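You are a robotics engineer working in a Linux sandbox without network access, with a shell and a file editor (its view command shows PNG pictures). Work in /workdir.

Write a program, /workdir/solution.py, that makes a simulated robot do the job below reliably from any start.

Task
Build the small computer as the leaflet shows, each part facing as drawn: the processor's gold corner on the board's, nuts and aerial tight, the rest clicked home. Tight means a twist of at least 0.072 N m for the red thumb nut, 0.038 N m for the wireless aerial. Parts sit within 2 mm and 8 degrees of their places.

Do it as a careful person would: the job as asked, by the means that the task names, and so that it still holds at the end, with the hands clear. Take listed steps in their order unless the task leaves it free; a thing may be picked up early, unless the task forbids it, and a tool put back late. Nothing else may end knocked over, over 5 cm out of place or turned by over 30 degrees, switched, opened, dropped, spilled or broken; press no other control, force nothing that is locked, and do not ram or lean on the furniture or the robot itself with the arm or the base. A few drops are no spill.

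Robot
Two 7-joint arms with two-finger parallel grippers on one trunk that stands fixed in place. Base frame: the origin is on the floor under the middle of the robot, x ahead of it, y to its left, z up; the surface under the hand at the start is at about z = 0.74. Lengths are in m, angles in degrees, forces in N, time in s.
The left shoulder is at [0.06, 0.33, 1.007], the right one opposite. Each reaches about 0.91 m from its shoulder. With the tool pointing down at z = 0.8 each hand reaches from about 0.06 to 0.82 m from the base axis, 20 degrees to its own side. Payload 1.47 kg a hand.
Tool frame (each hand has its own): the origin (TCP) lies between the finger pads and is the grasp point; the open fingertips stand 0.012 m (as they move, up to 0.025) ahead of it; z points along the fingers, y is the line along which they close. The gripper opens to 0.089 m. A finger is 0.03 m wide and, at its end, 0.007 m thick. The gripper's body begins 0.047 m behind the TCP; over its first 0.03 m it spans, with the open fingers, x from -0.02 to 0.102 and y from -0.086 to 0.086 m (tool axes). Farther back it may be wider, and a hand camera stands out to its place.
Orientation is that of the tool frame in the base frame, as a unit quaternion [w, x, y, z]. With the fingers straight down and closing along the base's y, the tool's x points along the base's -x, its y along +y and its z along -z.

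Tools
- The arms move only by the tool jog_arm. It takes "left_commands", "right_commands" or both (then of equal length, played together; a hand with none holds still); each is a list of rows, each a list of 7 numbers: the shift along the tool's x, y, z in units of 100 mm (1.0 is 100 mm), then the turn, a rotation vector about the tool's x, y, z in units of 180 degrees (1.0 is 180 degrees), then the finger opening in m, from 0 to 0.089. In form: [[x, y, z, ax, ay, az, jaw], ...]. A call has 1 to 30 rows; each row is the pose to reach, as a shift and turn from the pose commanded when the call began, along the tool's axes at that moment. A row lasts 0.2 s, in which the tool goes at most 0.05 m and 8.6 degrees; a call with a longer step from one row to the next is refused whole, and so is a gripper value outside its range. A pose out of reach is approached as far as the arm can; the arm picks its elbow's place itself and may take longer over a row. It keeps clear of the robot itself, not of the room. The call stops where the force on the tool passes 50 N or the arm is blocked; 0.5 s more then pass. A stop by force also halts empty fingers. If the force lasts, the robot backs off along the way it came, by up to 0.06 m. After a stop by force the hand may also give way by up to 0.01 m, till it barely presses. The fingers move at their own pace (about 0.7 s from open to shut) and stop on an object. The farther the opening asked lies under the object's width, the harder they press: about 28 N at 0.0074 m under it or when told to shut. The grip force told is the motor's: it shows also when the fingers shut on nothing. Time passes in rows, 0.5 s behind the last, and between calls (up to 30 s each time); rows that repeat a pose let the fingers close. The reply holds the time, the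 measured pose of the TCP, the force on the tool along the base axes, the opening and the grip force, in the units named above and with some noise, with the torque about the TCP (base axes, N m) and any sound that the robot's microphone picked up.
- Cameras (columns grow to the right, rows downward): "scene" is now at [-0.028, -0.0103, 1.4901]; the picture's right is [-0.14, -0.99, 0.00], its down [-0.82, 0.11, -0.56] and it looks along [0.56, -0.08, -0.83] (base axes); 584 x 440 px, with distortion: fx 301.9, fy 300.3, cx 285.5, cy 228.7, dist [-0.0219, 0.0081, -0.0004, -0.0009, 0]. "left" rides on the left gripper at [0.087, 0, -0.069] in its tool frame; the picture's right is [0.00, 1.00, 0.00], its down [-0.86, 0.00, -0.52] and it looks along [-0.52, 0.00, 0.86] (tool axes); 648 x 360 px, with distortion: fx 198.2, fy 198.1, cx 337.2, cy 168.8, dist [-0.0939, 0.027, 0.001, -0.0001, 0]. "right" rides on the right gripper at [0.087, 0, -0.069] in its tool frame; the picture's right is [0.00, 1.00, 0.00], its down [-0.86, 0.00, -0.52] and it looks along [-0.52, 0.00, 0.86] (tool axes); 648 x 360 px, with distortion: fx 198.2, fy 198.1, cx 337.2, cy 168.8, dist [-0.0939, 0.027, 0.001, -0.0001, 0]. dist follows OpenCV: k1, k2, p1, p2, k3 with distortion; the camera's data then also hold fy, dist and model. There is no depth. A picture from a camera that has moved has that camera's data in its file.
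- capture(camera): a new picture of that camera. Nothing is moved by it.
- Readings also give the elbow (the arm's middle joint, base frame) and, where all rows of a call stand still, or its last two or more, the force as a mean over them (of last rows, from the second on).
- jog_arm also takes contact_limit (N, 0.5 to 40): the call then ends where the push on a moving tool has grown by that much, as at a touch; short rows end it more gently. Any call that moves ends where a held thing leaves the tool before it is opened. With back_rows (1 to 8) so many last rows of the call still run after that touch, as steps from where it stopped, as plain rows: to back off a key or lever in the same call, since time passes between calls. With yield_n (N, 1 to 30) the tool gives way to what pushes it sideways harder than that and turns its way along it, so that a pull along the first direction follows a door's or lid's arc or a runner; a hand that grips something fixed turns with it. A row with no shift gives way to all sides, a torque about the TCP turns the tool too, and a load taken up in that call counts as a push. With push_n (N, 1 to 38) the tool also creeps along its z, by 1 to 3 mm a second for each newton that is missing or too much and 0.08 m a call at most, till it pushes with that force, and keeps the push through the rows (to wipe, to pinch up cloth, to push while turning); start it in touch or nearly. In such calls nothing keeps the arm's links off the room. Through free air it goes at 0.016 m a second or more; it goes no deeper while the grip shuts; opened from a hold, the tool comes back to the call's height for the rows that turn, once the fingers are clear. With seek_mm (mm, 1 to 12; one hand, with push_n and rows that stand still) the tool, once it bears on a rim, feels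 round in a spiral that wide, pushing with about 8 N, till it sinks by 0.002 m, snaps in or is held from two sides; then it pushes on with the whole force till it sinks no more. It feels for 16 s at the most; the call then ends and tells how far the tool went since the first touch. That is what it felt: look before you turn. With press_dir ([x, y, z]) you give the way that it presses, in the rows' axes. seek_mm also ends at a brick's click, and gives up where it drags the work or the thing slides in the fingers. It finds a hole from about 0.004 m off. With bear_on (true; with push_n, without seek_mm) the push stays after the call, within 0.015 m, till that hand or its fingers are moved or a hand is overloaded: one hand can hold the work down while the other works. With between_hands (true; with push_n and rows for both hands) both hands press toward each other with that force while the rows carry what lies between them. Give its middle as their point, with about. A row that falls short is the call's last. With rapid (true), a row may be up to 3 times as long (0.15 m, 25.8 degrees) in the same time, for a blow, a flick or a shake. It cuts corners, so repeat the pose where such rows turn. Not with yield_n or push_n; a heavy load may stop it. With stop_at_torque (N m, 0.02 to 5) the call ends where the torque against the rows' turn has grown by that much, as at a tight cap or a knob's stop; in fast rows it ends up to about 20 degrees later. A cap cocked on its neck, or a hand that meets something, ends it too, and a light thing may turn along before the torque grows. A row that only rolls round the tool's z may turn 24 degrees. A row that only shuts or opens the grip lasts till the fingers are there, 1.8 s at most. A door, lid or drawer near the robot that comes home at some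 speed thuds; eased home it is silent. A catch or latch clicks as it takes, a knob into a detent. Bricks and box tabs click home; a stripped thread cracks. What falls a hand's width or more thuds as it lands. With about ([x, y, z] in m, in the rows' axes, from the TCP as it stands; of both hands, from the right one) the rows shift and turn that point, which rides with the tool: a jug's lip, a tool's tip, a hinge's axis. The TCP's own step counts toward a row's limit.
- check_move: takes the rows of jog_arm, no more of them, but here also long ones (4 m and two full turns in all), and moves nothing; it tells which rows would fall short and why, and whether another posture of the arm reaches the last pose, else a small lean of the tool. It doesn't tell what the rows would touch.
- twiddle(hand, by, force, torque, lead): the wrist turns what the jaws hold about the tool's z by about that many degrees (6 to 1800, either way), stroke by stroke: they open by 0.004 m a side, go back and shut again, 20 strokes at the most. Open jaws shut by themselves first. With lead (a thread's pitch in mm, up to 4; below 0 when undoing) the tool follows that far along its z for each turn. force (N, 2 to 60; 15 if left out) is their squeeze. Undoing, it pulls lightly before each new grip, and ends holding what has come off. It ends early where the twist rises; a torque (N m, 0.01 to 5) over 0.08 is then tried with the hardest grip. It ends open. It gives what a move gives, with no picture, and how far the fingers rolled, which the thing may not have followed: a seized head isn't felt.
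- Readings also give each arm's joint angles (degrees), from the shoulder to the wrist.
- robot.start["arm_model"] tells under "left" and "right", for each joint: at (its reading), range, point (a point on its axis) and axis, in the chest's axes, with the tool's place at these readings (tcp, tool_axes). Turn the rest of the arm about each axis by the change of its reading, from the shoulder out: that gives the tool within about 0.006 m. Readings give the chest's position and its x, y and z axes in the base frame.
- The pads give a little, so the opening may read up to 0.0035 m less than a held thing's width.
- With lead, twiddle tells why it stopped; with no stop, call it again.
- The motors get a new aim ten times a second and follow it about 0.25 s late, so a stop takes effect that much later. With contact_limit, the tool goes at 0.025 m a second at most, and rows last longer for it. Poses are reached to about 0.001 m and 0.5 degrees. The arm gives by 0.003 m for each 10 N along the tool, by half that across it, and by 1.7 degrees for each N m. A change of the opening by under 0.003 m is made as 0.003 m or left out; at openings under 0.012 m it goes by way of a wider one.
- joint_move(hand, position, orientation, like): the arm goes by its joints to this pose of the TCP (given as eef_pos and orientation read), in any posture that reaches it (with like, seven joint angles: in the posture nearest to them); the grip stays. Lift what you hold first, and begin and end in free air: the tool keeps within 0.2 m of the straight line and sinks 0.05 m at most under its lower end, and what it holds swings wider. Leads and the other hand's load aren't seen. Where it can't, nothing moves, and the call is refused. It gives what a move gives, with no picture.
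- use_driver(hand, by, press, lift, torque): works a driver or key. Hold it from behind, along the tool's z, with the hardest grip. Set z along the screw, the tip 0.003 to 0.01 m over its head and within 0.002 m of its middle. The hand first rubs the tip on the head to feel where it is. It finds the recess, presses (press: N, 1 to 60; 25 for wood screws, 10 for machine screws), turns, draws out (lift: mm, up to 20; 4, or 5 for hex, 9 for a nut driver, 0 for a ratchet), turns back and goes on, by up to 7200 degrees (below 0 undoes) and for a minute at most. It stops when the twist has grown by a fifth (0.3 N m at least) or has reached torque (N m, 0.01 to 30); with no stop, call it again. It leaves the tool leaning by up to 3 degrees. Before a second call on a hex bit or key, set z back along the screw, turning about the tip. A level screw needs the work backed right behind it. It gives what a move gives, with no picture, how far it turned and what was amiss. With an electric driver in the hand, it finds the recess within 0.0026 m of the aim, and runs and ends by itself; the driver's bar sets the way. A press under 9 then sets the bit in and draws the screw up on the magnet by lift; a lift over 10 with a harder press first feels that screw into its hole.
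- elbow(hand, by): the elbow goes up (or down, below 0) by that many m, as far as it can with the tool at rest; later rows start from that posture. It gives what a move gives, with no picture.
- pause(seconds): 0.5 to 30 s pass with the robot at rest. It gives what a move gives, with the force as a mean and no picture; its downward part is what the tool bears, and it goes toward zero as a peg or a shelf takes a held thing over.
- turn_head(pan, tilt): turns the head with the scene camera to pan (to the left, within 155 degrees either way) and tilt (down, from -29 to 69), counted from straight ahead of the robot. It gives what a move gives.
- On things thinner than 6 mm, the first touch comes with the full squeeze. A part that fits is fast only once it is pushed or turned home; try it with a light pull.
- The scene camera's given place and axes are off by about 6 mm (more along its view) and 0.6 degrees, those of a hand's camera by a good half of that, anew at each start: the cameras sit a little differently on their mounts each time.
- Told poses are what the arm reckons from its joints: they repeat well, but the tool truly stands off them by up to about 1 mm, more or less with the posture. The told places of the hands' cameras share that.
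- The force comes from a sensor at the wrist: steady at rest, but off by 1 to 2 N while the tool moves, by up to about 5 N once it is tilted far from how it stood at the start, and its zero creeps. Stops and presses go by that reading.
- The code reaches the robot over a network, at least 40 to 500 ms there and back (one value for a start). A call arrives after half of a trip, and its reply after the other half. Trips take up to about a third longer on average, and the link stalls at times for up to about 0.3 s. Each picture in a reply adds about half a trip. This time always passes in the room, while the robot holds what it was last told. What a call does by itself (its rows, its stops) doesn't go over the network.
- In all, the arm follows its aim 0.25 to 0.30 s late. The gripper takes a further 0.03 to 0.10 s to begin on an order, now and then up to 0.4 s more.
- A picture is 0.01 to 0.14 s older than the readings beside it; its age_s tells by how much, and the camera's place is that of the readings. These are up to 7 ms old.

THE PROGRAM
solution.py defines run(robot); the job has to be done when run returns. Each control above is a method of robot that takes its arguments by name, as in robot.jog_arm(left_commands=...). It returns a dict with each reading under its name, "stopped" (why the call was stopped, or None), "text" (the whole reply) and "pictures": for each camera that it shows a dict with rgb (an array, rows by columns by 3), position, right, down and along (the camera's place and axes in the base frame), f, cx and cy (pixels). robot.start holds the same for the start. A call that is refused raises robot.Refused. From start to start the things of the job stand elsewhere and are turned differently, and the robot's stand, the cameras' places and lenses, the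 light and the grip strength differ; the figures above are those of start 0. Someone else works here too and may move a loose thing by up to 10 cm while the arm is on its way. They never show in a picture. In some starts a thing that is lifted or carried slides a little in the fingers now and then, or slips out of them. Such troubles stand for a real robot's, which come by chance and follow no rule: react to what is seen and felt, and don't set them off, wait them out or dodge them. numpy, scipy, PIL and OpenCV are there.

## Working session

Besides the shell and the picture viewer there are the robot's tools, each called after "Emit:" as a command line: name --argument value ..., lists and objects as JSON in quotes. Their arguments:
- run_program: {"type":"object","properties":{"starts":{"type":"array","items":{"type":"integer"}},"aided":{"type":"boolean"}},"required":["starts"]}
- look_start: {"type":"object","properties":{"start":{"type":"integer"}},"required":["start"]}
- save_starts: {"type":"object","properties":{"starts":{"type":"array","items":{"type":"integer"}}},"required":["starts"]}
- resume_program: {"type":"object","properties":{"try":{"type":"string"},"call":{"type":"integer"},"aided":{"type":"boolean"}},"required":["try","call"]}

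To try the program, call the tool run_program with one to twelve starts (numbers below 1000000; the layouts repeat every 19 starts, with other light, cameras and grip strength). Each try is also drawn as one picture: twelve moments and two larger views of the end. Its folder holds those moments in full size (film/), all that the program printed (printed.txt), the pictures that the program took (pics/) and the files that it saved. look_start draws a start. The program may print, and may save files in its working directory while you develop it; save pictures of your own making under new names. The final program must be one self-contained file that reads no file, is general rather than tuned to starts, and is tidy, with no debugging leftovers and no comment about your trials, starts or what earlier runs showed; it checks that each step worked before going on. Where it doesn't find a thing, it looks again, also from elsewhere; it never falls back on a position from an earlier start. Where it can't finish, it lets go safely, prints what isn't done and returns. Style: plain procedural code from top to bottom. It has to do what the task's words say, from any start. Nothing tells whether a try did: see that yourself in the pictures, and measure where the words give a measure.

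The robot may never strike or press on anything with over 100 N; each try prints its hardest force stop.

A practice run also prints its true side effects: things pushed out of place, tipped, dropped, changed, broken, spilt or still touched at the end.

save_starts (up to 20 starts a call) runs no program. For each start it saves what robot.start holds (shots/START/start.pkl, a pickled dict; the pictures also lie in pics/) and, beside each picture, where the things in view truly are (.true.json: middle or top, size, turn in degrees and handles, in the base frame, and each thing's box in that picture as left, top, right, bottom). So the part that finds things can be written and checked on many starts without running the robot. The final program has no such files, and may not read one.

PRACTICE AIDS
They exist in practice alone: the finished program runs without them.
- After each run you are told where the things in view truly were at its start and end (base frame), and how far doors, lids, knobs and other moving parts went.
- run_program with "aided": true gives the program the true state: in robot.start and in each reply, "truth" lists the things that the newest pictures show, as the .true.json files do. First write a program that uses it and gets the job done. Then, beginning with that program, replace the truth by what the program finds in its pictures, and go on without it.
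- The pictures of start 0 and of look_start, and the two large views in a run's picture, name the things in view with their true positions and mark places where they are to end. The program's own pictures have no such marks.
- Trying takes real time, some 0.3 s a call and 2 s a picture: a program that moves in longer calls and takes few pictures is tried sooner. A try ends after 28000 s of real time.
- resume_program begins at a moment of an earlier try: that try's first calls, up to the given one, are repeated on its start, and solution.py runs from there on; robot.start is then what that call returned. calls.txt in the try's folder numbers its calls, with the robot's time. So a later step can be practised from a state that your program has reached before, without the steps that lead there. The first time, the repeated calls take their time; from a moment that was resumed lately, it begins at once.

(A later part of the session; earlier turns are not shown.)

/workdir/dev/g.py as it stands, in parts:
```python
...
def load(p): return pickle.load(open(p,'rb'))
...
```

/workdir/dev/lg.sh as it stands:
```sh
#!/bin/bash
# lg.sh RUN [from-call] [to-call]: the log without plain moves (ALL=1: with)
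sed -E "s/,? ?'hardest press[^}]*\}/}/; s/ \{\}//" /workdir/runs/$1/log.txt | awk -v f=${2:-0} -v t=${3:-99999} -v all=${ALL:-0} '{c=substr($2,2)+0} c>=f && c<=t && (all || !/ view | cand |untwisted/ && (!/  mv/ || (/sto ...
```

```bash
cd /workdir && cat src/d_find.py; ls runs/030_start38 | head -50; cat dev/show.py dev/sf.py
```

```text
# ---------------------------------------------------------------- finding things by their colours

TABLE_COLOUR = np.array([88.0, 120.0, 137.0])


def material_shares(rgb):
    """For each material, how well each colour of an array fits it, from 0 to 1."""
    level = rgb.mean(-1)
    tint = np.stack([np.log(level + 10), *[(rgb[..., k] - rgb[..., 1]) / (level + 25) for k in (0, 2)]], -1)
    odds = np.array([(1 + (((tint - np.float32(colour[:3])) / np.float32(colour[3:])) ** 2).sum(-1) / 6) ** -4
                     for colour in COLOURS.values()])
    return dict(zip(COLOURS, odds / odds.max(0)))


def colour_balance(views):
    """The gains that give the table its usual colour."""
    points = lattice(10, 200, 500, 0) + [480, 0, TABLE]
    colours = [sample(view["image"], pixels_of(view, points)[None])[0][in_sight(view, points)] for view in views]
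    return TABLE_COLOUR / np.median(np.vstack(colours), 0)


def likeness(shape, pose, views, others=()):
    """How well the colours in the views fit the shape at this pose, from 0 to 1."""
    corners = corners_of(shape)
    aims = np.random.default_rng(0).uniform(corners.min(0), corners.max(0), (900, 3))
    colours, materials = [], []
    for view in views:
        eye = apply(inverse(pose), view["pose"][:3, 3])
        depth, material = first_hits(shape, eye, aims - eye)
        points = apply(pose, eye + (aims - eye) * np.minimum(depth, 9)[:, None])
        seen = (material < len(COLOURS)) & in_sight(view, points, others)
        colours.append(sample(view["image"], pixels_of(view, points)[None])[0][seen])
        materials.extend(material[seen])
    if len(materials) < 10:
        return 0.0
    shares = material_shares(np.vstack(colours))
    return np.average([shares[MATERIALS[material]][k] for k, material in enumerate(materials)],
                      weights=np.bincount(materials)[materials] ** -0.5)


def uncovered(view, covers):
    """An image that is 1 where the view looks past its own gripper and the covering things."""
    mask = np.ones(view["image"].shape[:2], np.float32)
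    for shape, pose in [(gripper_shape(view["opening"])[2:], view["tool"]), *covers]:
        for solid in shape:
            pixels = pixels_of(view, apply(pose, solid["corners"]))
            if abs(pixels).max() < 1500:
                cv2.fillConvexPoly(mask, cv2.convexHull(np.int32(pixels.round())), 0)
    mask[int(pixels_of(view, apply(view["tool"], [22, 0, -38]))[1]):] = 0
    return cv2.erode(mask, np.ones((3, 3)), borderValue=0)


def new_chart(views, cell, covers=(), middle=(490, 0), span=(350, 660)):
    """A chart from above of the table round a point, made from the views."""
    axes = [middle[k] + cell * np.arange(-(span[k] // cell), span[k] // cell + 1) for k in (0, 1)]
    sources = [(view, uncovered(view, covers), material_shares(view["image"])) for view in views]
    chart = {"cell": cell, "cells": np.stack(np.meshgrid(*axes, indexing="ij"), -1), "sources": sources, "layers": {}}
    bare = cv2.morphologyEx(np.uint8(chart_layer(chart, TABLE)["table"] > 0.8), cv2.MORPH_OPEN, np.ones((5, 5)))
    chart["on table"] = cv2.fillConvexPoly(bare, cv2.convexHull(cv2.findNonZero(bare)), 1) if bare.any() else bare
    return chart


def chart_layer(chart, height):
    """The material shares of the chart's cells at a height. Steep views count most."""
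    if height not in chart["layers"]:
        points = np.dstack([chart["cells"], np.full(chart["cells"].shape[:2], height)])
        sums, total = dict.fromkeys(COLOURS, 0), np.float32(1e-5)
        for view, clear, shares in chart["sources"]:
            pixels, rays = pixels_of(view, points), view["pose"][:3, 3] - points
            weight = sample(clear, pixels) * np.float32(np.maximum(rays[..., 2], 0) / length(rays)) ** 8
            sums = {name: sums[name] + weight * sample(shares[name], pixels) for name in sums}
            total = total + weight
        chart["layers"][height] = {name: sums[name] / total for name in sums}
    return chart["layers"][height]


def template_scores(chart, shape, pose):
    """How well the shape, seen from above with bare table round it, fits at each cell of the chart."""
    cell = chart["cell"]
    half = int(abs(corners_of(shape, pose)[:, :2]).max() / cell) + 4
    eye = apply(inverse(pose), [0, 0, TABLE + 3000])
    rays = apply(inverse(pose), lattice(cell, half * cell, half * cell, 0) + [0, 0, TABLE]) - eye
    depth, material = (part.reshape(2 * half + 1, -1) for part in first_hits(shape, eye, rays))
    heights = TABLE + 3 * np.round(np.sqrt((1 - np.minimum(depth, 1)) * 1000)) ** 2
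    material[depth > 2] = MATERIALS.index("table")
    distance = cv2.distanceTransform(np.uint8(depth > 2), cv2.DIST_L2, 3)
    used = ((distance == 0) | ((distance > 1.2) & (distance < 3.2))) & (material < len(COLOURS))
    logs, weights = [], []
    for k in np.unique(material[used]):
        cells = used & (material == k)
        share = sum(cv2.filter2D(chart_layer(chart, height)[MATERIALS[k]], -1, np.float32(cells & (heights == height)),
                                 borderType=cv2.BORDER_REPLICATE) for height in np.unique(heights[cells]))
        logs.append(np.log(0.05 + 0.95 * share / int(cells.sum())))
        weights.append(int(cells.sum()) ** 0.4)
    on_table = cv2.erode(chart["on table"], np.ones((min(half, 19),) * 2))
    return np.exp(sum(weight * log for weight, log in zip(weights, logs)) / sum(weights)) * on_table


def spot(chart, shape, poses, count=1):
    """The best places in the chart for the shape in one of the poses, best first, as (pose, score)."""
    scores = np.array([template_scores(chart, shape, pose) for pose in poses])
    best, found = scores.max(0), []
    for _ in range(count):
        row, column = np.unravel_index(best.argmax(), best.shape)
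        place = chart["cells"][row, column]
        found.append((shift(*place) @ poses[scores[:, row, column].argmax()], best[row, column]))
        best[length(chart["cells"] - place) < 14] = 0
    return found


def table_in(chart):
    """The table top as a solid, a little smaller than the chart shows it."""
    middle, sides, angle = cv2.minAreaRect(np.float32(chart["cells"][chart["on table"] > 0]))
    corners = cv2.boxPoints((middle, (sides[0] - 10, sides[1] - 10), angle))
    return prism(cv2.convexHull(corners)[:, 0], TABLE - 20, TABLE, "table")


# ---------------------------------------------------------------- finding a part that may lie in any way

QUARTER_TURNS = np.array([turn(*vector) for vector in Rotation.create_group("O").as_rotvec(degrees=True)])
SIDES = [turn(), turn(x=180), turn(x=90), turn(x=-90), turn(y=90), turn(y=-90)]
SIGHT_LINES = unit(np.array([line for line in lattice(1, 2, 2, 2) + [0.05, 0.03, 0.04] if abs(line).max() > 1.5]))


def skin_of(shape, count):
    """Points spread over a shape's surface, their normals, materials and weights. Small patches get extra points."""
    corners = corners_of(shape)
    points = np.random.default_rng(0).uniform(corners.min(0) - 0.5, corners.max(0) + 0.5, (60000, 3))
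    gaps = np.array([(solid["normals"] @ points.T - solid["limits"][:, None]).max(0) for solid in shape])
    skin = np.flatnonzero(abs(gaps.min(0) - 0.25) < 0.25)[:3000]
    solids = [shape[k] for k in gaps.argmin(0)[skin]]
    normals = np.array([solid["normals"][(solid["normals"] @ point - solid["limits"]).argmax()]
                        for solid, point in zip(solids, points[skin])])
    points = points[skin] - gaps.min(0)[skin, None] * normals
    materials = np.array([MATERIALS.index(solid["material"]) for solid in solids])
    share = np.bincount(materials)[materials]
    keep = np.argsort(np.arange(len(skin)) * np.sqrt(share))[:count]
    return points[keep], normals[keep], materials[keep], 4 * share[keep] ** 0.35 / (share[keep] ** 0.35).sum()


def samples_of(shape, count):
    """Points on a shape's surface and edges, with the weight of each as seen along each sight line."""
    points, normals, materials, weights = skin_of(shape, count)
    edges = np.vstack([solid["edges"] for solid in shape if solid["outlined"]])
    ends = np.r_[0, np.cumsum(length(edges[:, 1] - edges[:, 0]) * length(edges[:, 2] - edges[:, 3]) ** 0.5)]
    along, edge = np.modf(np.interp((np.arange(count) + 0.5) / count * ends[-1], ends, np.arange(len(ends))))
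    edges = edges[edge.astype(int)]
    sharp = length(edges[:, 2] - edges[:, 3]) ** 0.5
    points = np.vstack([points, edges[:, 0] + along[:, None] * (edges[:, 1] - edges[:, 0])])
    weights = np.r_[weights, 2.8 / sharp / sharp.sum()]
    return {"points": np.float32(points), "materials": np.r_[materials, [MATERIALS.index("edge")] * count],
            "normals": np.float32([np.vstack([normals, edges[:, 2]]), np.vstack([normals, edges[:, 3]])]),
            "weights": np.float32([weights * ~hidden(points, 150 * line, shape, -0.05) for line in SIGHT_LINES])}


def rays_of(view):
    """For each pixel, the step in the base frame that goes one unit deeper into the picture."""
    fx, fy, cx, cy = view["lens"][:4]
    pixels = np.float32(np.indices(view["image"].shape[:2])[::-1].reshape(2, -1).T)
    level = cv2.undistortPoints(pixels[:, None].copy(), np.array([[fx, 0, cx], [0, fy, cy], [0, 0, 1]]), view["lens"][4:])
    return np.c_[level[:, 0], np.ones(len(level))] @ view["pose"][:3, :3].T


def with_evidence(view, known):
    """The view with the depth of the known solids, and with how much each pixel speaks for each material before them."""
    size, patch = view["image"].shape[:2], np.ones((5, 5))
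    depth, expected = (part.reshape(size) for part in first_hits(known, view["pose"][:3, 3], rays_of(view)))
    sharp, soft = (cv2.GaussianBlur(view["image"], (0, 0), blur) for blur in (0.5, 1.5))
    shares, blurred = material_shares(sharp), material_shares(soft)
    dip = np.clip(10 * (soft - sharp).sum(2) / (soft.sum(2) + 30), 0, 1)
    shares.update(metal=np.maximum(blurred["metal"], blurred["white"]), hole=np.maximum(shares["black"], dip),
                  white=np.maximum(shares["white"], 0.8 * shares["metal"]), any=np.ones(size, np.float32))
    usual = np.max([share * cv2.dilate(np.uint8(expected == k), patch) for k, share in enumerate(shares.values())], 0)
    shares = np.maximum(list(shares.values()), 0.5 * shares["black"])
    evidence = shares * (1.05 - usual) - (1 - shares) * (0.3 + 0.7 * usual)
    evidence[-1] *= 0.3
    slope = 100 * np.hypot(*map(length, view["slopes"])) / (cv2.blur(view["image"].mean(2), (3, 3)) + 20)
    slope = slope / (slope + 15)
    ridge = 4 * (slope - cv2.GaussianBlur(slope, (0, 0), 3))
    busy = (cv2.morphologyEx(np.uint8(expected), cv2.MORPH_GRADIENT, patch) > 0) | (expected == MATERIALS.index("any"))
    ridge *= 1 - 0.8 * busy * cv2.erode(usual, patch)
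    return dict(view, evidence=np.float32(np.r_[evidence, [ridge]] * uncovered(view, ())),
                depth=cv2.dilate(np.float32(depth), np.ones((3, 3))) + 2)


def evidence_for(samples, poses, views):
    """How much the views speak for a sampled shape at each of the poses."""
    points, normals, materials, score = samples["points"], samples["normals"], samples["materials"], 0
    for view in views:
        to_camera = np.float32(inverse(view["pose"]) @ poses)
        seen = points @ to_camera[:, :3, :3].transpose(0, 2, 1) + to_camera[:, None, :3, 3]
        eyes = inverse(to_camera)[:, :3, 3]
        facing = (eyes @ normals.transpose(0, 2, 1) - (points * normals).sum(2)[:, None]) / length(eyes)[:, None]
        weight = np.where(materials == MATERIALS.index("edge"), facing[0] * facing[1] < 0, np.maximum(facing[0], 0))
        weight *= samples["weights"][(eyes @ SIGHT_LINES.T).argmax(1)]
        pixels = project(np.float32(view["lens"]), seen)
        free = seen[..., 2] < sample(view["depth"], pixels)
        pixels[..., 1] += materials * len(view["depth"])
        score += (weight * free * sample(view["evidence"].reshape(-1, view["depth"].shape[1]), pixels)).sum(1)
    return score / len(views)


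def random_poses(rng, count, spread, angle):
    poses = np.tile(np.eye(4), (count, 1, 1))
    poses[:, :3, 3] = rng.normal(0, spread, (count, 3))
    poses[:, :3, :3] = Rotation.from_rotvec(rng.normal(0, angle, (count, 3)), degrees=True).as_matrix()
    return poses


def climb(samples, poses, views, counts, rng):
    """Moves the best of the poses by ever smaller random steps to where the views speak more for them."""
    size, scores = length(samples["points"]).mean(), evidence_for(samples, poses, views)
    for count, wander in zip(counts, np.geomspace(1, 0.15, len(counts))):
        steps = np.r_[[np.eye(4)], random_poses(rng, 7, size * wander / 5, 0),
                      random_poses(rng, 8, size * wander / 12, 18 * wander)]
        trials = poses[np.argsort(-scores)[:int(count)], None] @ steps
        scores = evidence_for(samples, trials.reshape(-1, 4, 4), views).reshape(len(trials), -1)
        poses, scores = trials[np.arange(len(trials)), scores.argmax(1)], scores.max(1)
    return poses[np.argsort(-scores)]


def sunk_share(points, others):
    """The share of the points that lie inside the table or other things."""
    sunk = points[:, 2] < TABLE - 0.5
    for shape, pose in others:
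        inside = apply(inverse(pose), points)
        for solid in shape:
            sunk |= ((inside @ solid["normals"].T - solid["limits"]).max(1) < 0) & ("hollow" not in solid)
    return sunk.mean()


def judged(shape, samples, pose, views, others):
    """A sighted pose, refined, with its merit. Lying squarely on the table speaks for it and floating against it."""
    pose, edges = refine(shape, pose, views, [3, 3, 3, 10, 10, 10], others, 2)
    merit = edges + evidence_for(samples, pose[None], views)[0] + likeness(shape, pose, views, others)
    height, props = bottom_of(shape, pose) - TABLE, [thing for thing in others if thing[0] is not SHAPES["leaflet"]]
    square = abs(height) < 1.5 and abs(pose[2, :3]).max() > 0.996 and clearance(shape, pose, others) > -1.5
    floating = min(height, clearance(shape, shift(z=-3) @ pose, props)) > 3
    log("  cand", pose[:3, 3], "t%.0f h%.0f e%.2f m%.2f" % (tilt(pose), heading(pose), edges, merit), square, floating)  # DEV
    return merit + 0.15 * square - 0.6 * floating - 3 * sunk_share(apply(pose, 0.8 * samples["points"]), others), pose


def hunt(shape, views, spots, others, rng):
    """The pose near one of the spots in which a centred shape best accounts for the views' evidence, as (merit, pose)."""
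    coarse, fine, votes = samples_of(shape, 100), samples_of(shape, 400), 0
    for view in views:
        seen = apply(inverse(view["pose"]), spots[:len(spots) // 100 * 100]).reshape(-1, 100, 3)
        pixels = project(view["lens"], seen)
        likely = cv2.blur(view["evidence"][np.unique(coarse["materials"])[:-1]].max(0), (3, 3))
        votes += (sample(likely, pixels) * (seen[..., 2] < sample(view["depth"], pixels))).ravel()
    spots = spots[np.argsort(-votes)[:len(spots) // 100]]
    poses = random_poses(rng, 8000, 0, 999)
    poses[::2] = [turn(z=yaw) for yaw in rng.uniform(0, 360, 4000)]
    poses[::4] = poses[::4] @ rng.choice(QUARTER_TURNS, 2000)
    poses[:, :3, 3] = rng.normal(spots[(rng.random(8000) ** 3 * len(spots)).astype(int)], length(coarse["points"]).mean() / 3)
    poses = climb(coarse, poses, views, np.geomspace(400, 30, 16), rng)
    poses = climb(fine, poses, views, np.geomspace(30, 4, 8), rng)
    poses = climb(fine, np.r_[poses[0] @ QUARTER_TURNS, poses[1:]], views, np.geomspace(27, 6, 14), rng)
    near = [thing for thing in others if clearance(shape[:1], poses[0], [thing]) < 60]
    _, best = max((judged(shape, fine, pose, views, near) for pose in poses), key=first)
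    poses = [best, *[best @ turn(*half) for half in 180 * np.eye(3)]]
    for side in SIDES:
        flat = shift(*best[:2, 3], TABLE - bottom_of(shape, side)) @ [turn(z=yaw) @ side for yaw in range(0, 360, 15)]
        poses.append(flat[evidence_for(fine, flat, views).argmax()])
    return max((judged(shape, fine, pose, views, near) for pose in poses), key=first)
calls.txt
film.png
log.txt
printed.txt
snap_000_.pkl
snap_001_.pkl
snap_002_.pkl
snap_003_.pkl
snap_004_.pkl
snap_005_.pkl
snap_006_.pkl
snap_007_.pkl
snap_008_.pkl
snap_009_.pkl
snap_010_.pkl
snap_011_.pkl
snap_012_.pkl
snap_013_.pkl
snap_014_.pkl
snap_015_.pkl
snap_016_.pkl
snap_017_.pkl
snap_018_.pkl
snap_019_.pkl
snap_020_.pkl
snap_021_.pkl
snap_022_.pkl
snap_023_.pkl
solution.py
texts.txt
import sys
from sf import *
# show.py RUN scale x0 x1 y0 y1 cols n n n ...: raw crops (turned upright)
run=sys.argv[1]; s=float(sys.argv[2]); x0,x1,y0,y1,cols=map(int,sys.argv[3:8]); ims=[]
for n in sys.argv[8:]:
    r,n=n.split(':') if ':' in n else (run,n)
    v=V(glob.glob(f'/workdir/runs/{r}*/snap_{int(n):03d}*')[0])
    im=(255*np.clip(v['image']/255,0,1)**0.7).astype(np.uint8)[::-1,::-1][y0:y1,x0:x1]
    im=cv2.resize(im,None,fx=s,fy=s,interpolation=cv2.INTER_CUBIC); cv2.putText(im,n,(4,16),0,0.6,(255,255,0),1); ims.append(im)
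save('a',grid(ims,cols))
import re,glob,pickle,time
import os; os.environ['OPENBLAS_NUM_THREADS']='1'
for f in sorted(glob.glob('/workdir/src/*.py')): exec(compile(open(f).read(),f,'exec'))
from g import load,save,grid
np.set_printoptions(suppress=True,linewidth=160,precision=2)
MR=np.eye(4); MR[:3,:3]=np.array([[0,1,0],[-0.8556,0,-0.5176],[-0.5176,0,0.8556]]).T
MOUNTS={'right':shift(86.9,-0.6,-69.08)@MR,'left':shift(86.4,-1.0,-69.1)@MR}
def V(p,c=None,gains=None):
    d=load(p); h=d['cam']
    if h=='scene': return None
    told=shift(*(1000*np.array(d["position"]))); told[:3,:3]=Rotation.from_matrix(np.c_[d["right"],d["down"],d["along"]]).as_matrix()
    cam=d['camera'] if c is None else {'gains':np.ones(3) if gains is None else gains,'error':from_six(c),'mount':MOUNTS[h]}
    return dict(make_view({'picture':d,'told':told,'opening':1000*d['read'][h+'_width']},cam),d=d)
def corrected(v,c): return dict(v,pose=v['told']@from_six(c))
def draw(view,items,s=4,pad=12,maxw=900,others=()):
    L=[match_edges(view,sh,T,1.0,[o for j,o in enumerate(items) if j!=i]+list(others)) for i,(sh,T) in enumerate(items)]
    P=np.vstack([l['pixels'] for l in L])
    if not len(P): return np.zeros((10,10,3),np.uint8)
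    lo=np.maximum(P.min(0)-pad,0).astype(int); hi=(P.max(0)+pad).astype(int)
    im=(255*(view['image'][lo[1]:hi[1],lo[0]:hi[0]]/255)**0.6).astype(np.uint8); s=min(s,maxw/max(im.shape[:2]))
    im=cv2.resize(im,None,fx=s,fy=s,interpolation=cv2.INTER_CUBIC)
    for l in L:
        for p,t,o in zip(l['pixels'],l['trust'],l['offset']):
            q=((p-lo+0.5)*s-0.5).round().astype(int); im[max(q[1]-1,0):q[1]+1,max(q[0]-1,0):q[0]+1]=(0,255,0) if t>0.3 and abs(o)<0.8 else (255,0,255)
    return im[::-1,::-1].copy()
def shapefit(objs,views,corr0,free_corr=True,sig=1.0,its=(2,1.5,1,1,1),vs=(0.4,0.4,0.4,0.1,0.1,0.1),name='a',cols=3,maxw=620,show=None):
    """objs: list of (text, pose, leeway); text has {name=value} or {name} fields"""
    par={}
    for t,_,_ in objs:
        for n,v in re.findall(r'\{(\w+)=([-\d.]+)\}',t): par[n]=float(v)
    names=list(par); p0=np.array([par[n] for n in names]); codes=[compile(re.sub(r'\{(\w+)(=[-\d.]+)?\}',r'P_\1',t),'m','eval') for t,_,_ in objs]
    def build(p): 
        g=dict(globals(),**{'P_'+n:v for n,v in zip(names,p)}); return [eval(c,g) for c in codes]
    ed=lambda sh:np.vstack([s['edges'] for s in sh if s['outlined']])
    n=len(names); no=len(objs); nv=len(views)
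    x=np.r_[np.zeros(n+6*no),corr0 if free_corr else np.zeros(9),np.zeros(6*nv)]; ic=n+6*no
    lee=np.r_[[sig]*n,np.concatenate([o[2] for o in objs]),[4,4,4,.4,.4,.4,1,1,1] if free_corr else [1e-3]*9,list(vs)*nv]
    def getview(x,k):
        v=corrected(views[k],x[ic:ic+9]) if free_corr else dict(views[k]); D=v['tool']@from_six(x[ic+9+6*k:ic+15+6*k])@inverse(v['tool']); v['pose']=D@v['pose']; v['tool']=D@v['tool']; return v
    for reach in its:
        shapes=build(p0+x[:n]); E0=[ed(s) for s in shapes]; dE=[[ed(s) for s in build(p0+x[:n]+0.01*e)] for e in np.eye(n)]
        poses=[o[1]@from_six(x[n+6*i:n+6*i+6]) for i,o in enumerate(objs)]
        R=[];J=[];W=[]
        for k in range(nv):
            v=getview(x,k)
            for i in range(no):
                l=match_edges(v,shapes[i],poses[i],reach,[(shapes[j],poses[j]) for j in range(no) if j!=i])
                if not len(l['points']): continue
                def f(x,E=None):
                    v=getview(x,k); ll=l if E is None else dict(l,points=E[l['edge'],0]+l['along'][:,None]*(E[l['edge'],1]-E[l['edge'],0]))
                    return misses(ll,v['lens'],inverse(v['pose'])@objs[i][1]@from_six(x[n+6*i:n+6*i+6]))
                r=f(x); j=np.zeros((len(r),len(x)),np.float32)
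                for a in range(n):
                    if np.abs(dE[a][i]-E0[i]).max()>0: j[:,a]=(f(x,dE[a][i])-r)/0.01
                for a in [*range(n+6*i,n+6*i+6),*range(ic,ic+9),*range(ic+9+6*k,ic+15+6*k)]:
                    y=x.copy(); y[a]+=0.01; j[:,a]=(f(y)-r)/0.01
                R.append(r);J.append(j);W.append(l['weight']*l['trust'])
        R=np.concatenate(R);J=np.vstack(J).astype(float);W=np.concatenate(W); d=np.zeros(len(x))
        for _ in range(4):
            w=W/(1+((R+J@d)/(0.4*reach))**2); H=(J.T*w)@J+np.diag(1/lee**2); d=-np.linalg.solve(H,(J.T*w)@R+x/lee**2)
        x=x+d
    sd=np.sqrt(np.diag(np.linalg.inv(H)))
    print('median miss',np.median(abs(R+J@d)[W>0.5]).round(3),len(R))
    print(' '.join(f'{a}={b:.2f}({c:.1f})' for a,b,c in zip(names,p0+x[:n],sd)))
    poses=[o[1]@from_six(x[n+6*i:n+6*i+6]) for i,o in enumerate(objs)]; shapes=build(p0+x[:n])
    for i,T in enumerate(poses): print('pose',to_six(T),x[n+6*i:n+6*i+6])
    if free_corr: print('corr',x[ic:ic+9],sd[ic:ic+9])
    print('view sd',x[ic+9:].reshape(-1,6).std(0))
    save(name,grid([draw(getview(x,k),list(zip(shapes,poses)),6,maxw=maxw) for k in (show or range(nv))],cols))
    return x[ic:ic+9],poses
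X3=np.array([0.05,2.4,-3.88,0.25,0.24,-0.04,0.24,-0.73,-0.06])
def AB(c=X3): return [V(p,c) for p in sorted(glob.glob('/workdir/runs/005_start3/snap*'))],[V(p,c) for p in sorted(glob.glob('/workdir/runs/007_start3/snap*'))]
```

```bash
cd /workdir/dev && export OMP_NUM_THREADS=1 && python3 show.py 030_start38 0.8 0 648 0 360 2 0 1 2 3 4 5 6 7; cd ..; dev/lg.sh 030_start45 | grep -v elbow
```

```text
c44 frame [748. -402. 752. 0. 0. -48.] 0.13064437
c82 frame [838. -504. 752. 0. 0. 180.] 0.13924076
c120 frame [622. -408. 752. 0. 0. 42.] 0.1261042
```

View /workdir/pics/a.png

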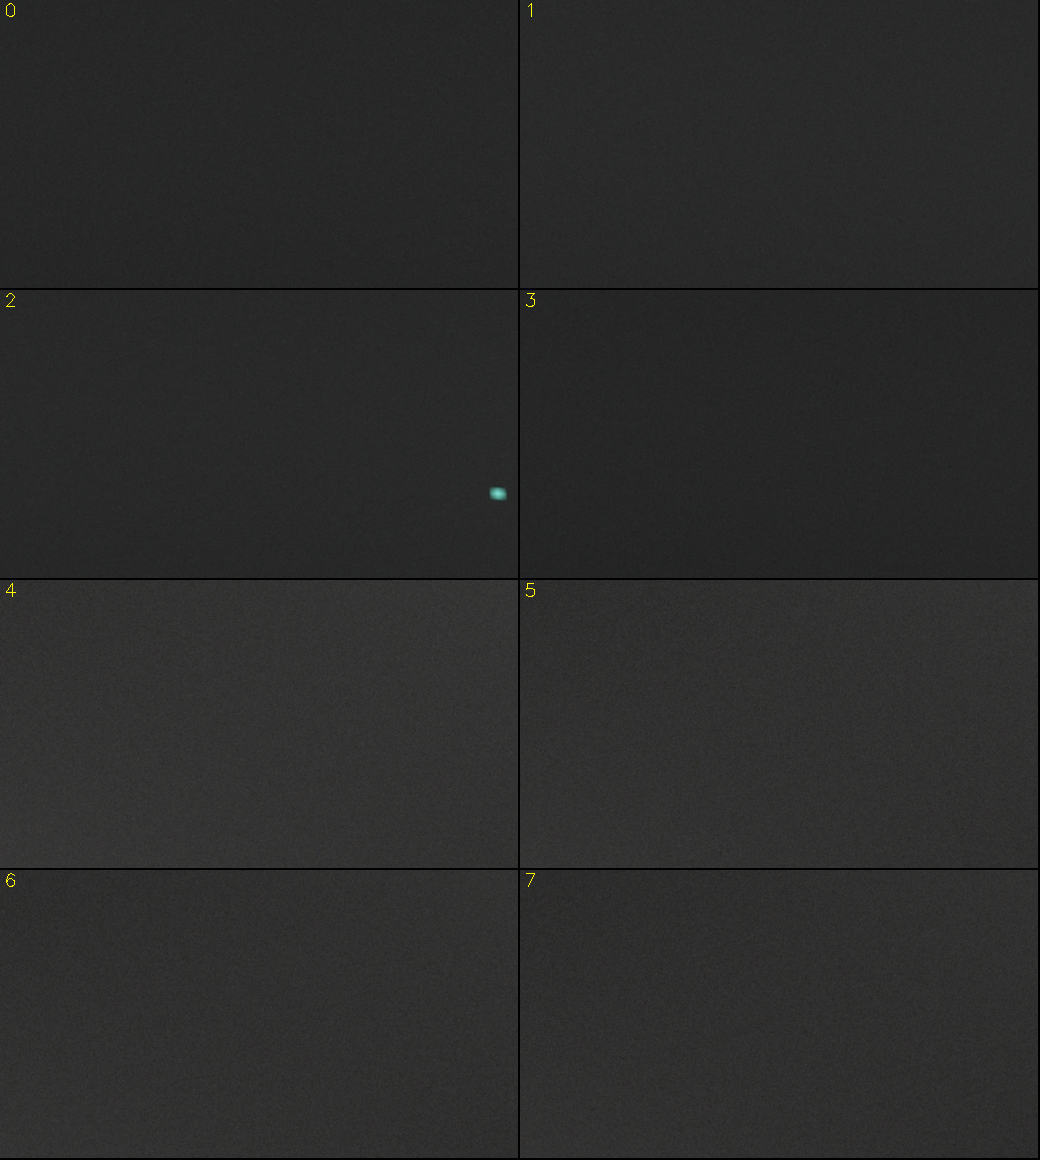

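View /workdir/runs/030_start38/film.png

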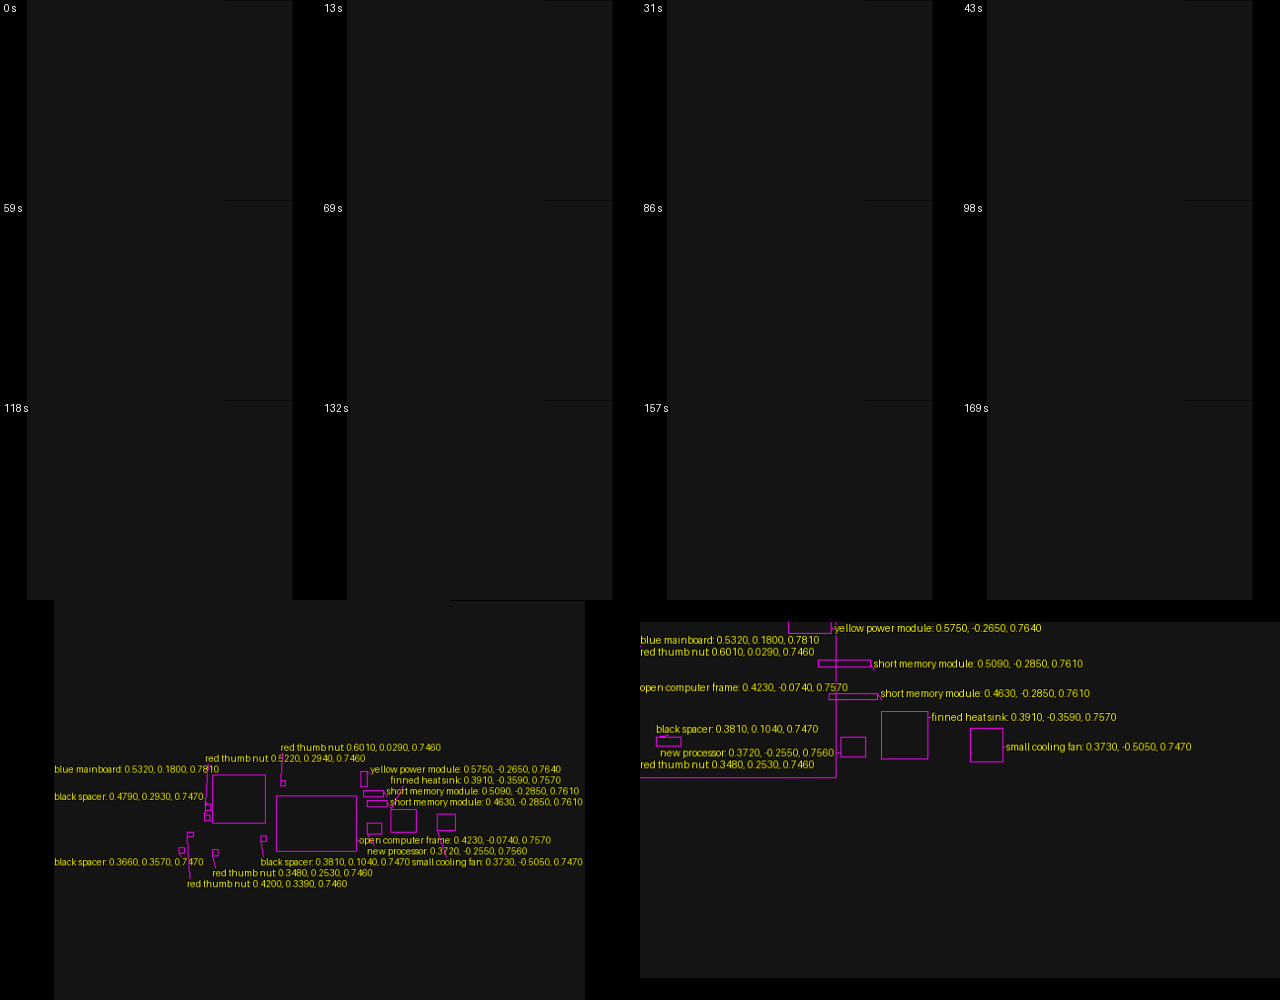

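```bash
cd /workdir/dev && export OMP_NUM_THREADS=1 && python3 - <<'E'
from sf import *
for r in ['030_start38','030_start45','030_start39']:
    for p in sorted(glob.glob(f'/workdir/runs/{r}/snap*'))[:24:3]:
        d=load(p); print(r,p[-12:],d['cam'],np.array(d['rgb']).mean((0,1)).round(1),np.array(d['rgb']).std().round(1),np.array(d['rgb']).max(),d['camera']['gains'].round(2))
E
cat ../runs/030_start38/printed.txt | tail -5; head -c 1500 ../runs/030_start38/texts.txt
```

```text
030_start38 nap_000_.pkl left [17.4 17.9 17.7] 1.2 23 [1. 1. 1.]
030_start38 nap_003_.pkl left [16.7 17.1 16.9] 1.2 22 [1. 1. 1.]
030_start38 nap_006_.pkl right [23.9 23.7 23.3] 1.9 33 [1. 1. 1.]
030_start38 nap_009_.pkl left [18.  18.5 18.3] 1.2 23 [4.9  6.55 7.56]
030_start38 nap_012_.pkl right [22.  21.9 21.4] 1.9 31 [3.63 4.99 5.8 ]
030_start38 nap_015_.pkl right [24.3 24.1 23.7] 1.9 34 [3.63 4.99 5.8 ]
030_start38 nap_018_.pkl left [17.7 18.1 18. ] 1.2 24 [4.81 6.38 7.36]
030_start38 nap_021_.pkl right [24.  23.8 23.3] 1.9 33 [3.65 5.01 5.83]
030_start45 nap_000_.pkl left [20.8 20.8 20.8] 1.0 25 [1. 1. 1.]
030_start45 nap_003_.pkl left [21.5 21.6 21.6] 2.9 226 [1. 1. 1.]
030_start45 nap_006_.pkl right [23.1 22.7 21.2] 2.0 188 [1. 1. 1.]
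030_start45 nap_009_.pkl left [21.4 21.5 21.5] 2.2 225 [4.17 5.69 6.49]
030_start45 nap_012_.pkl right [20.3 19.9 18.5] 1.5 27 [4.09 5.69 6.95]
030_start45 nap_015_.pkl right [22.9 22.5 20.9] 1.6 29 [4.09 5.69 6.95]
030_start45 nap_018_.pkl left [21.9 21.9 21.9] 1.0 26 [4.08 5.55 6.34]
030_start45 nap_021_.pkl right [21.6 21.2 19.8] 1.5 28 [4.2  5.84 7.17]
030_start39 nap_000_.pkl left [126.2 133.2 137. ] 56.8 230 [1. 1. 1.]
030_start39 nap_003_.pkl left [125.7 129.3 131.2] 66.8 255 [1. 1. 1.]
030_start39 nap_006_.pkl right [125.6 134.2 137.2] 69.6 254 [1. 1. 1.]
030_start39 nap_009_.pkl right [110.9 119.9 125.9] 69.2 255 [1.06 1.06 1.01]
030_start39 nap_012_.pkl right [119.3 128.2 133.4] 62.5 255 [1.06 1.06 1.01]
030_start39 nap_015_.pkl left [116.5 124.1 129.3] 65.6 255 [0.84 0.9  0.9 ]
030_start39 8_spacer.pkl left [ 91.3 102.9 114.9] 56.9 255 [0.84 0.9  0.9 ]
030_start39 1_spacer.pkl left [125.7 134.6 141.3] 59.8 255 [0.84 0.9  0.9 ]
Not done: spacer, spacer, spacer, spacer, board, nut, nut, nut, nut, processor, heat sink, fan, memory, memory, graphics card, power module, aerial, drive
c1 jog_arm time: 3.4
left_eef_pos: [0.3603, 0.1539, 1.087]
left_orientation: [0.001, 0.0, 1.0, -0.001]
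left_force: [0.0, 0.0, -0.2]
left_wrist_torque: [0.01, -0.01, -0.01]
left_width: 0.0887
left_grasp_force: 0.1
left_joint angles: [61.5, -28.1, -23.5, 121.3, -10.8, 84.8, -138.5]
left_elbow: [0.0329, 0.4239, 1.2881]
right_eef_pos: [0.4145, -0.3316, 1.0305]
right_orientation: [-0.001, 0.73, 0.683, 0.002]
right_force: [-0.1, 0.0, 0.2]
right_wrist_torque: [-0.01, -0.01, 0.0]
right_width: 0.0887
right_grasp_force: 0.0
right_joint angles: [47.8, -32.6, -38.1, 129.3, -19.7, 77.9, -67.7]
right_elbow: [0.0009, -0.4431, 1.276]
right joints allow a turn about the tool's z of: [270.0, -160.0]
chest position: [0.0, 0.0001, 1.0069]
chest axes: [[1.0, 0.0, 0.0], [0.0, 1.0, 0.0], [0.0, 0.0, 1.0]]
head pan, tilt: [-7.5, 55.8]
c2 elbow time: 4.7
left_eef_pos: [0.3604, 0.154, 1.087]
left_orientation: [0.001, 0.0, 1.0, -0.001]
left_force: [-0.3, -0.1, -0.2]
left_wrist_torque: [0.02, -0.05, 0.0]
left_width: 0.0887
left_grasp_force: 0.1
left_joint angles: [61.5, -28.1, -23.5, 121.3, -10.8, 84.8, -138.5]
left_elbow: [0.0329, 0.4239, 1.2881]
right_eef_pos: [0.4147, -0.332, 1.0303]
right_orientation: [0.0, 0.73, 0.684, 0.001]
right_force: [-0.1, 0.0, 0.1]
right_wrist_torque: [0.01, -0.02, 0.01]
right_width: 0.0887
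right_grasp_force: 0.1
right_joint angles: [27.7, -26.7, -23.1, 129.9, -10.4, 75.1, -76.8]
right_elbow: [-0.0089, -0.3891, 1.2901]
right hand out of reach, approached as far as the arm can
```

Emit:
look_start --start 38

```text
time: 0.0
left_eef_pos: [0.3603, 0.1539, 1.087]
left_orientation: [0.001, 0.0, 1.0, -0.001]
left_force: [0.0, 0.0, 0.0]
left_wrist_torque: [0.0, 0.0, 0.0]
left_width: 0.0887
left_grasp_force: 0.0
left_joint angles: [61.5, -28.2, -23.5, 121.3, -10.8, 84.8, -138.5]
left_elbow: [0.0329, 0.4239, 1.2881]
right_eef_pos: [0.4299, -0.1715, 1.0308]
right_orientation: [0.0, 0.001, 1.0, 0.0]
right_force: [0.0, 0.0, 0.0]
right_wrist_torque: [0.0, 0.0, 0.0]
right_width: 0.0887
right_grasp_force: 0.1
right_joint angles: [82.4, -24.7, -49.7, 121.0, -19.2, 76.3, -139.9]
right_elbow: [0.0871, -0.4261, 1.2871]
chest position: [0.0, 0.0001, 1.0069]
chest axes: [[1.0, -0.0004, 0.0], [0.0004, 1.0, 0.0], [0.0, 0.0, 1.0]]
head pan, tilt: [-7.5, 55.8]
pictures: runs/031_start38/pics/000_scene.png, runs/031_start38/pics/000_right.png, runs/031_start38/pics/000_left.png
```

Emit:
save_starts --starts '[45]'

```text
shots/45: start.pkl, pics/000_scene.true.json, pics/000_right.true.json, pics/000_left.true.json
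```

```bash
cd /workdir && python3 - <<'E'
import cv2,numpy as np,glob
ims=[]
for p in ['runs/031_start38/pics/000_scene.png','shots/45/pics/000_scene.png']:
    im=cv2.imread(p); print(p,im.shape,im.mean(),im.std()); ims.append(cv2.resize(im,(500,376)))
cv2.imwrite('pics/a.png',np.hstack(ims))
E
```

```text
runs/031_start38/pics/000_scene.png (440, 584, 3) 22.827676162308013 29.305010557846632
shots/45/pics/000_scene.png (440, 584, 3) 19.009866645911167 3.646084947308386
```

View /workdir/pics/a.png

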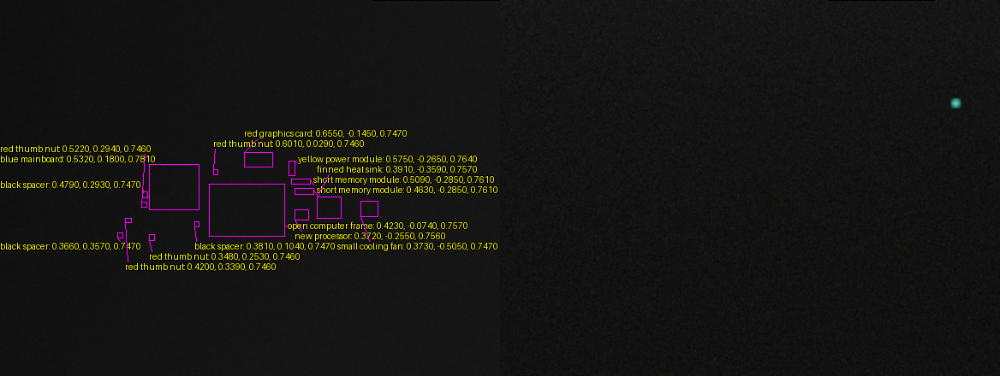

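Emit:
save_starts --starts '[38,48,49,50,51,52,53,54,55,56,57,58,59,60,61,62,63,64,65,66]'

```text
shots/38: start.pkl, pics/000_scene.true.json, pics/000_right.true.json, pics/000_left.true.json
shots/48: start.pkl, pics/000_scene.true.json, pics/000_right.true.json, pics/000_left.true.json
shots/49: start.pkl, pics/000_scene.true.json, pics/000_right.true.json, pics/000_left.true.json
shots/50: start.pkl, pics/000_scene.true.json, pics/000_right.true.json, pics/000_left.true.json
shots/51: start.pkl, pics/000_scene.true.json, pics/000_right.true.json, pics/000_left.true.json
shots/52: start.pkl, pics/000_scene.true.json, pics/000_right.true.json, pics/000_left.true.json
shots/53: start.pkl, pics/000_scene.true.json, pics/000_right.true.json, pics/000_left.true.json
shots/54: start.pkl, pics/000_scene.true.json, pics/000_right.true.json, pics/000_left.true.json
shots/55: start.pkl, pics/000_scene.true.json, pics/000_right.true.json, pics/000_left.true.json
shots/56: start.pkl, pics/000_scene.true.json, pics/000_right.true.json, pics/000_left.true.json
shots/57: start.pkl, pics/000_scene.true.json, pics/000_right.true.json, pics/000_left.true.json
shots/58: start.pkl, pics/000_scene.true.json, pics/000_right.true.json, pics/000_left.true.json
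shots/59: start.pkl, pics/000_scene.true.json, pics/000_right.true.json, pics/000_left.true.json
shots/60: start.pkl, pics/000_scene.true.json, pics/000_right.true.json, pics/000_left.true.json
shots/61: start.pkl, pics/000_scene.true.json, pics/000_right.true.json, pics/000_left.true.json
shots/62: start.pkl, pics/000_scene.true.json, pics/000_right.true.json, pics/000_left.true.json
shots/63: start.pkl, pics/000_scene.true.json, pics/000_right.true.json, pics/000_left.true.json
shots/64: start.pkl, pics/000_scene.true.json, pics/000_right.true.json, pics/000_left.true.json
shots/65: start.pkl, pics/000_scene.true.json, pics/000_right.true.json, pics/000_left.true.json
shots/66: start.pkl, pics/000_scene.true.json, pics/000_right.true.json, pics/000_left.true.json
```

```bash
cd /workdir && python3 - <<'E'
import cv2,numpy as np,glob,json,pickle,os
for d in sorted(glob.glob('shots/*'),key=lambda p:int(p.split('/')[-1])):
    p=d+'/start.pkl'
    if not os.path.exists(p): continue
    s=pickle.load(open(p,'rb'))
    print(d,[ (k,round(float(np.mean(v['rgb'])))) for k,v in s['pictures'].items()])
s=pickle.load(open('shots/45/start.pkl','rb')); print(s.keys()); print(s['text'])
for c in ['scene','left','right']:
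    t=json.load(open(f'shots/45/pics/000_{c}.true.json'))
    print(c,json.dumps(t)[:300])
    print([x.get('name') for x in (t if isinstance(t,list) else t.get('things',[]))])
E
```

```text
shots/0 [('scene', 120), ('right', 115), ('left', 113)]
shots/1 [('scene', 140), ('right', 112), ('left', 122)]
shots/2 [('scene', 132), ('right', 112), ('left', 114)]
shots/3 [('scene', 123), ('right', 116), ('left', 121)]
shots/4 [('scene', 132), ('right', 125), ('left', 125)]
shots/5 [('scene', 143), ('right', 110), ('left', 109)]
shots/6 [('scene', 125), ('right', 114), ('left', 138)]
shots/7 [('scene', 182), ('right', 109), ('left', 109)]
shots/8 [('scene', 137), ('right', 103), ('left', 108)]
shots/9 [('scene', 138), ('right', 116), ('left', 129)]
shots/10 [('scene', 137), ('right', 113), ('left', 111)]
shots/11 [('scene', 133), ('right', 126), ('left', 109)]
shots/12 [('scene', 124), ('right', 123), ('left', 107)]
shots/13 [('scene', 134), ('right', 104), ('left', 110)]
shots/14 [('scene', 147), ('right', 131), ('left', 114)]
shots/15 [('scene', 139), ('right', 113), ('left', 116)]
shots/16 [('scene', 141), ('right', 119), ('left', 119)]
shots/17 [('scene', 127), ('right', 118), ('left', 124)]
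shots/18 [('scene', 135), ('right', 141), ('left', 111)]
shots/38 [('scene', 19), ('right', 21), ('left', 19)]
shots/45 [('scene', 19), ('right', 21), ('left', 22)]
shots/48 [('scene', 143), ('right', 143), ('left', 136)]
shots/49 [('scene', 125), ('right', 117), ('left', 109)]
shots/50 [('scene', 148), ('right', 117), ('left', 123)]
shots/51 [('scene', 134), ('right', 106), ('left', 120)]
shots/52 [('scene', 146), ('right', 160), ('left', 120)]
shots/53 [('scene', 151), ('right', 107), ('left', 131)]
shots/54 [('scene', 138), ('right', 117), ('left', 102)]
shots/55 [('scene', 128), ('right', 118), ('left', 115)]
shots/56 [('scene', 133), ('right', 101), ('left', 140)]
shots/57 [('scene', 144), ('right', 120), ('left', 151)]
shots/58 [('scene', 134), ('right', 124), ('left', 129)]
shots/59 [('scene', 144), ('right', 153), ('left', 148)]
shots/60 [('scene', 144), ('right', 128), ('left', 137)]
shots/61 [('scene', 127), ('right', 117), ('left', 124)]
shots/62 [('scene', 148), ('right', 102), ('left', 126)]
shots/63 [('scene', 113), ('right', 92), ('left', 114)]
shots/64 [('scene', 142), ('right', 110), ('left', 126)]
shots/65 [('scene', 156), ('right', 138), ('left', 149)]
shots/66 [('scene', 119), ('right', 120), ('left', 114)]
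dict_keys(['stopped', 'text', 'time', 'left_eef_pos', 'left_orientation', 'left_force', 'left_wrist_torque', 'left_width', 'left_grasp_force', 'left_joint angles', 'left_elbow', 'right_eef_pos', 'right_orientation', 'right_force', 'right_wrist_torque', 'right_width', 'right_grasp_force', 'right_joint angles', 'right_elbow', 'chest position', 'chest axes', 'head pan, tilt', 'pictures', 'arm_model'])
time: 0.0
left_eef_pos: [0.4582, 0.2319, 1.0174]
left_orientation: [-0.001, 0.0, 1.0, 0.0]
left_force: [0.0, 0.0, 0.0]
left_wrist_torque: [0.0, 0.0, 0.0]
left_width: 0.0888
left_grasp_force: 0.0
left_joint angles: [76.2, -23.8, -53.5, 121.5, -19.7, 74.3, -149.3]
left_elbow: [0.0799, 0.4269, 1.2882]
right_eef_pos: [0.3659, -0.1409, 1.077]
right_orientation: [0.0, 0.002, 1.0, 0.0]
right_force: [0.0, 0.0, 0.0]
right_wrist_torque: [0.0, 0.0, 0.0]
right_width: 0.0888
right_grasp_force: 0.1
right_joint angles: [60.4, -25.3, -22.5, 121.2, -9.5, 82.6, -138.8]
right_elbow: [0.037, -0.411, 1.2929]
chest position: [-0.0, 0.0, 1.0072]
chest axes: [[1.0, -0.0004, 0.0], [0.0004, 1.0, 0.0], [0.0, 0.0, 1.0]]
head pan, tilt: [-3.4, 57.0]
scene {"time_s": 0.0, "things": [{"name": "open computer frame", "centre": [0.504, 0.021, 0.757], "size": [0.25, 0.2, 0.035], "yaw": 95.0, "tilt": 0, "foot_top_z": [0.74, 0.775], "box": [234, 196, 307, 247]}, {"name": "blue mainboard", "centre": [0.482, 0.28, 0.781], "size": [0.17, 0.17, 0.032], "yaw": -9
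['open computer frame', 'blue mainboard', 'new processor', 'black spacer', 'black spacer', 'black spacer', 'black spacer', 'red thumb nut', 'red thumb nut', 'red thumb nut', 'red thumb nut', 'short memory module', 'short memory module', 'finned heat sink', 'small cooling fan', 'yellow power module']
left {"time_s": 0.0, "things": [{"name": "open computer frame", "centre": [0.504, 0.021, 0.757], "size": [0.25, 0.2, 0.035], "yaw": 95.0, "tilt": 0, "foot_top_z": [0.74, 0.775], "box": [136, 70, 300, 184]}, {"name": "blue mainboard", "centre": [0.482, 0.28, 0.781], "size": [0.17, 0.17, 0.032], "yaw": -90
['open computer frame', 'blue mainboard', 'new processor', 'black spacer', 'black spacer', 'black spacer', 'black spacer', 'red thumb nut', 'red thumb nut', 'red thumb nut', 'red thumb nut', 'short memory module', 'short memory module', 'finned heat sink', 'small cooling fan', 'yellow power module']
right {"time_s": 0.0, "things": [{"name": "open computer frame", "centre": [0.504, 0.021, 0.757], "size": [0.25, 0.2, 0.035], "yaw": 95.0, "tilt": 0, "foot_top_z": [0.74, 0.775], "box": [349, 116, 466, 199]}, {"name": "blue mainboard", "centre": [0.482, 0.28, 0.781], "size": [0.17, 0.17, 0.032], "yaw": -9
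['open computer frame', 'blue mainboard', 'new processor', 'black spacer', 'black spacer', 'black spacer', 'black spacer', 'red thumb nut', 'red thumb nut', 'red thumb nut', 'red thumb nut', 'short memory module', 'short memory module', 'finned heat sink', 'small cooling fan', 'yellow power module']
```

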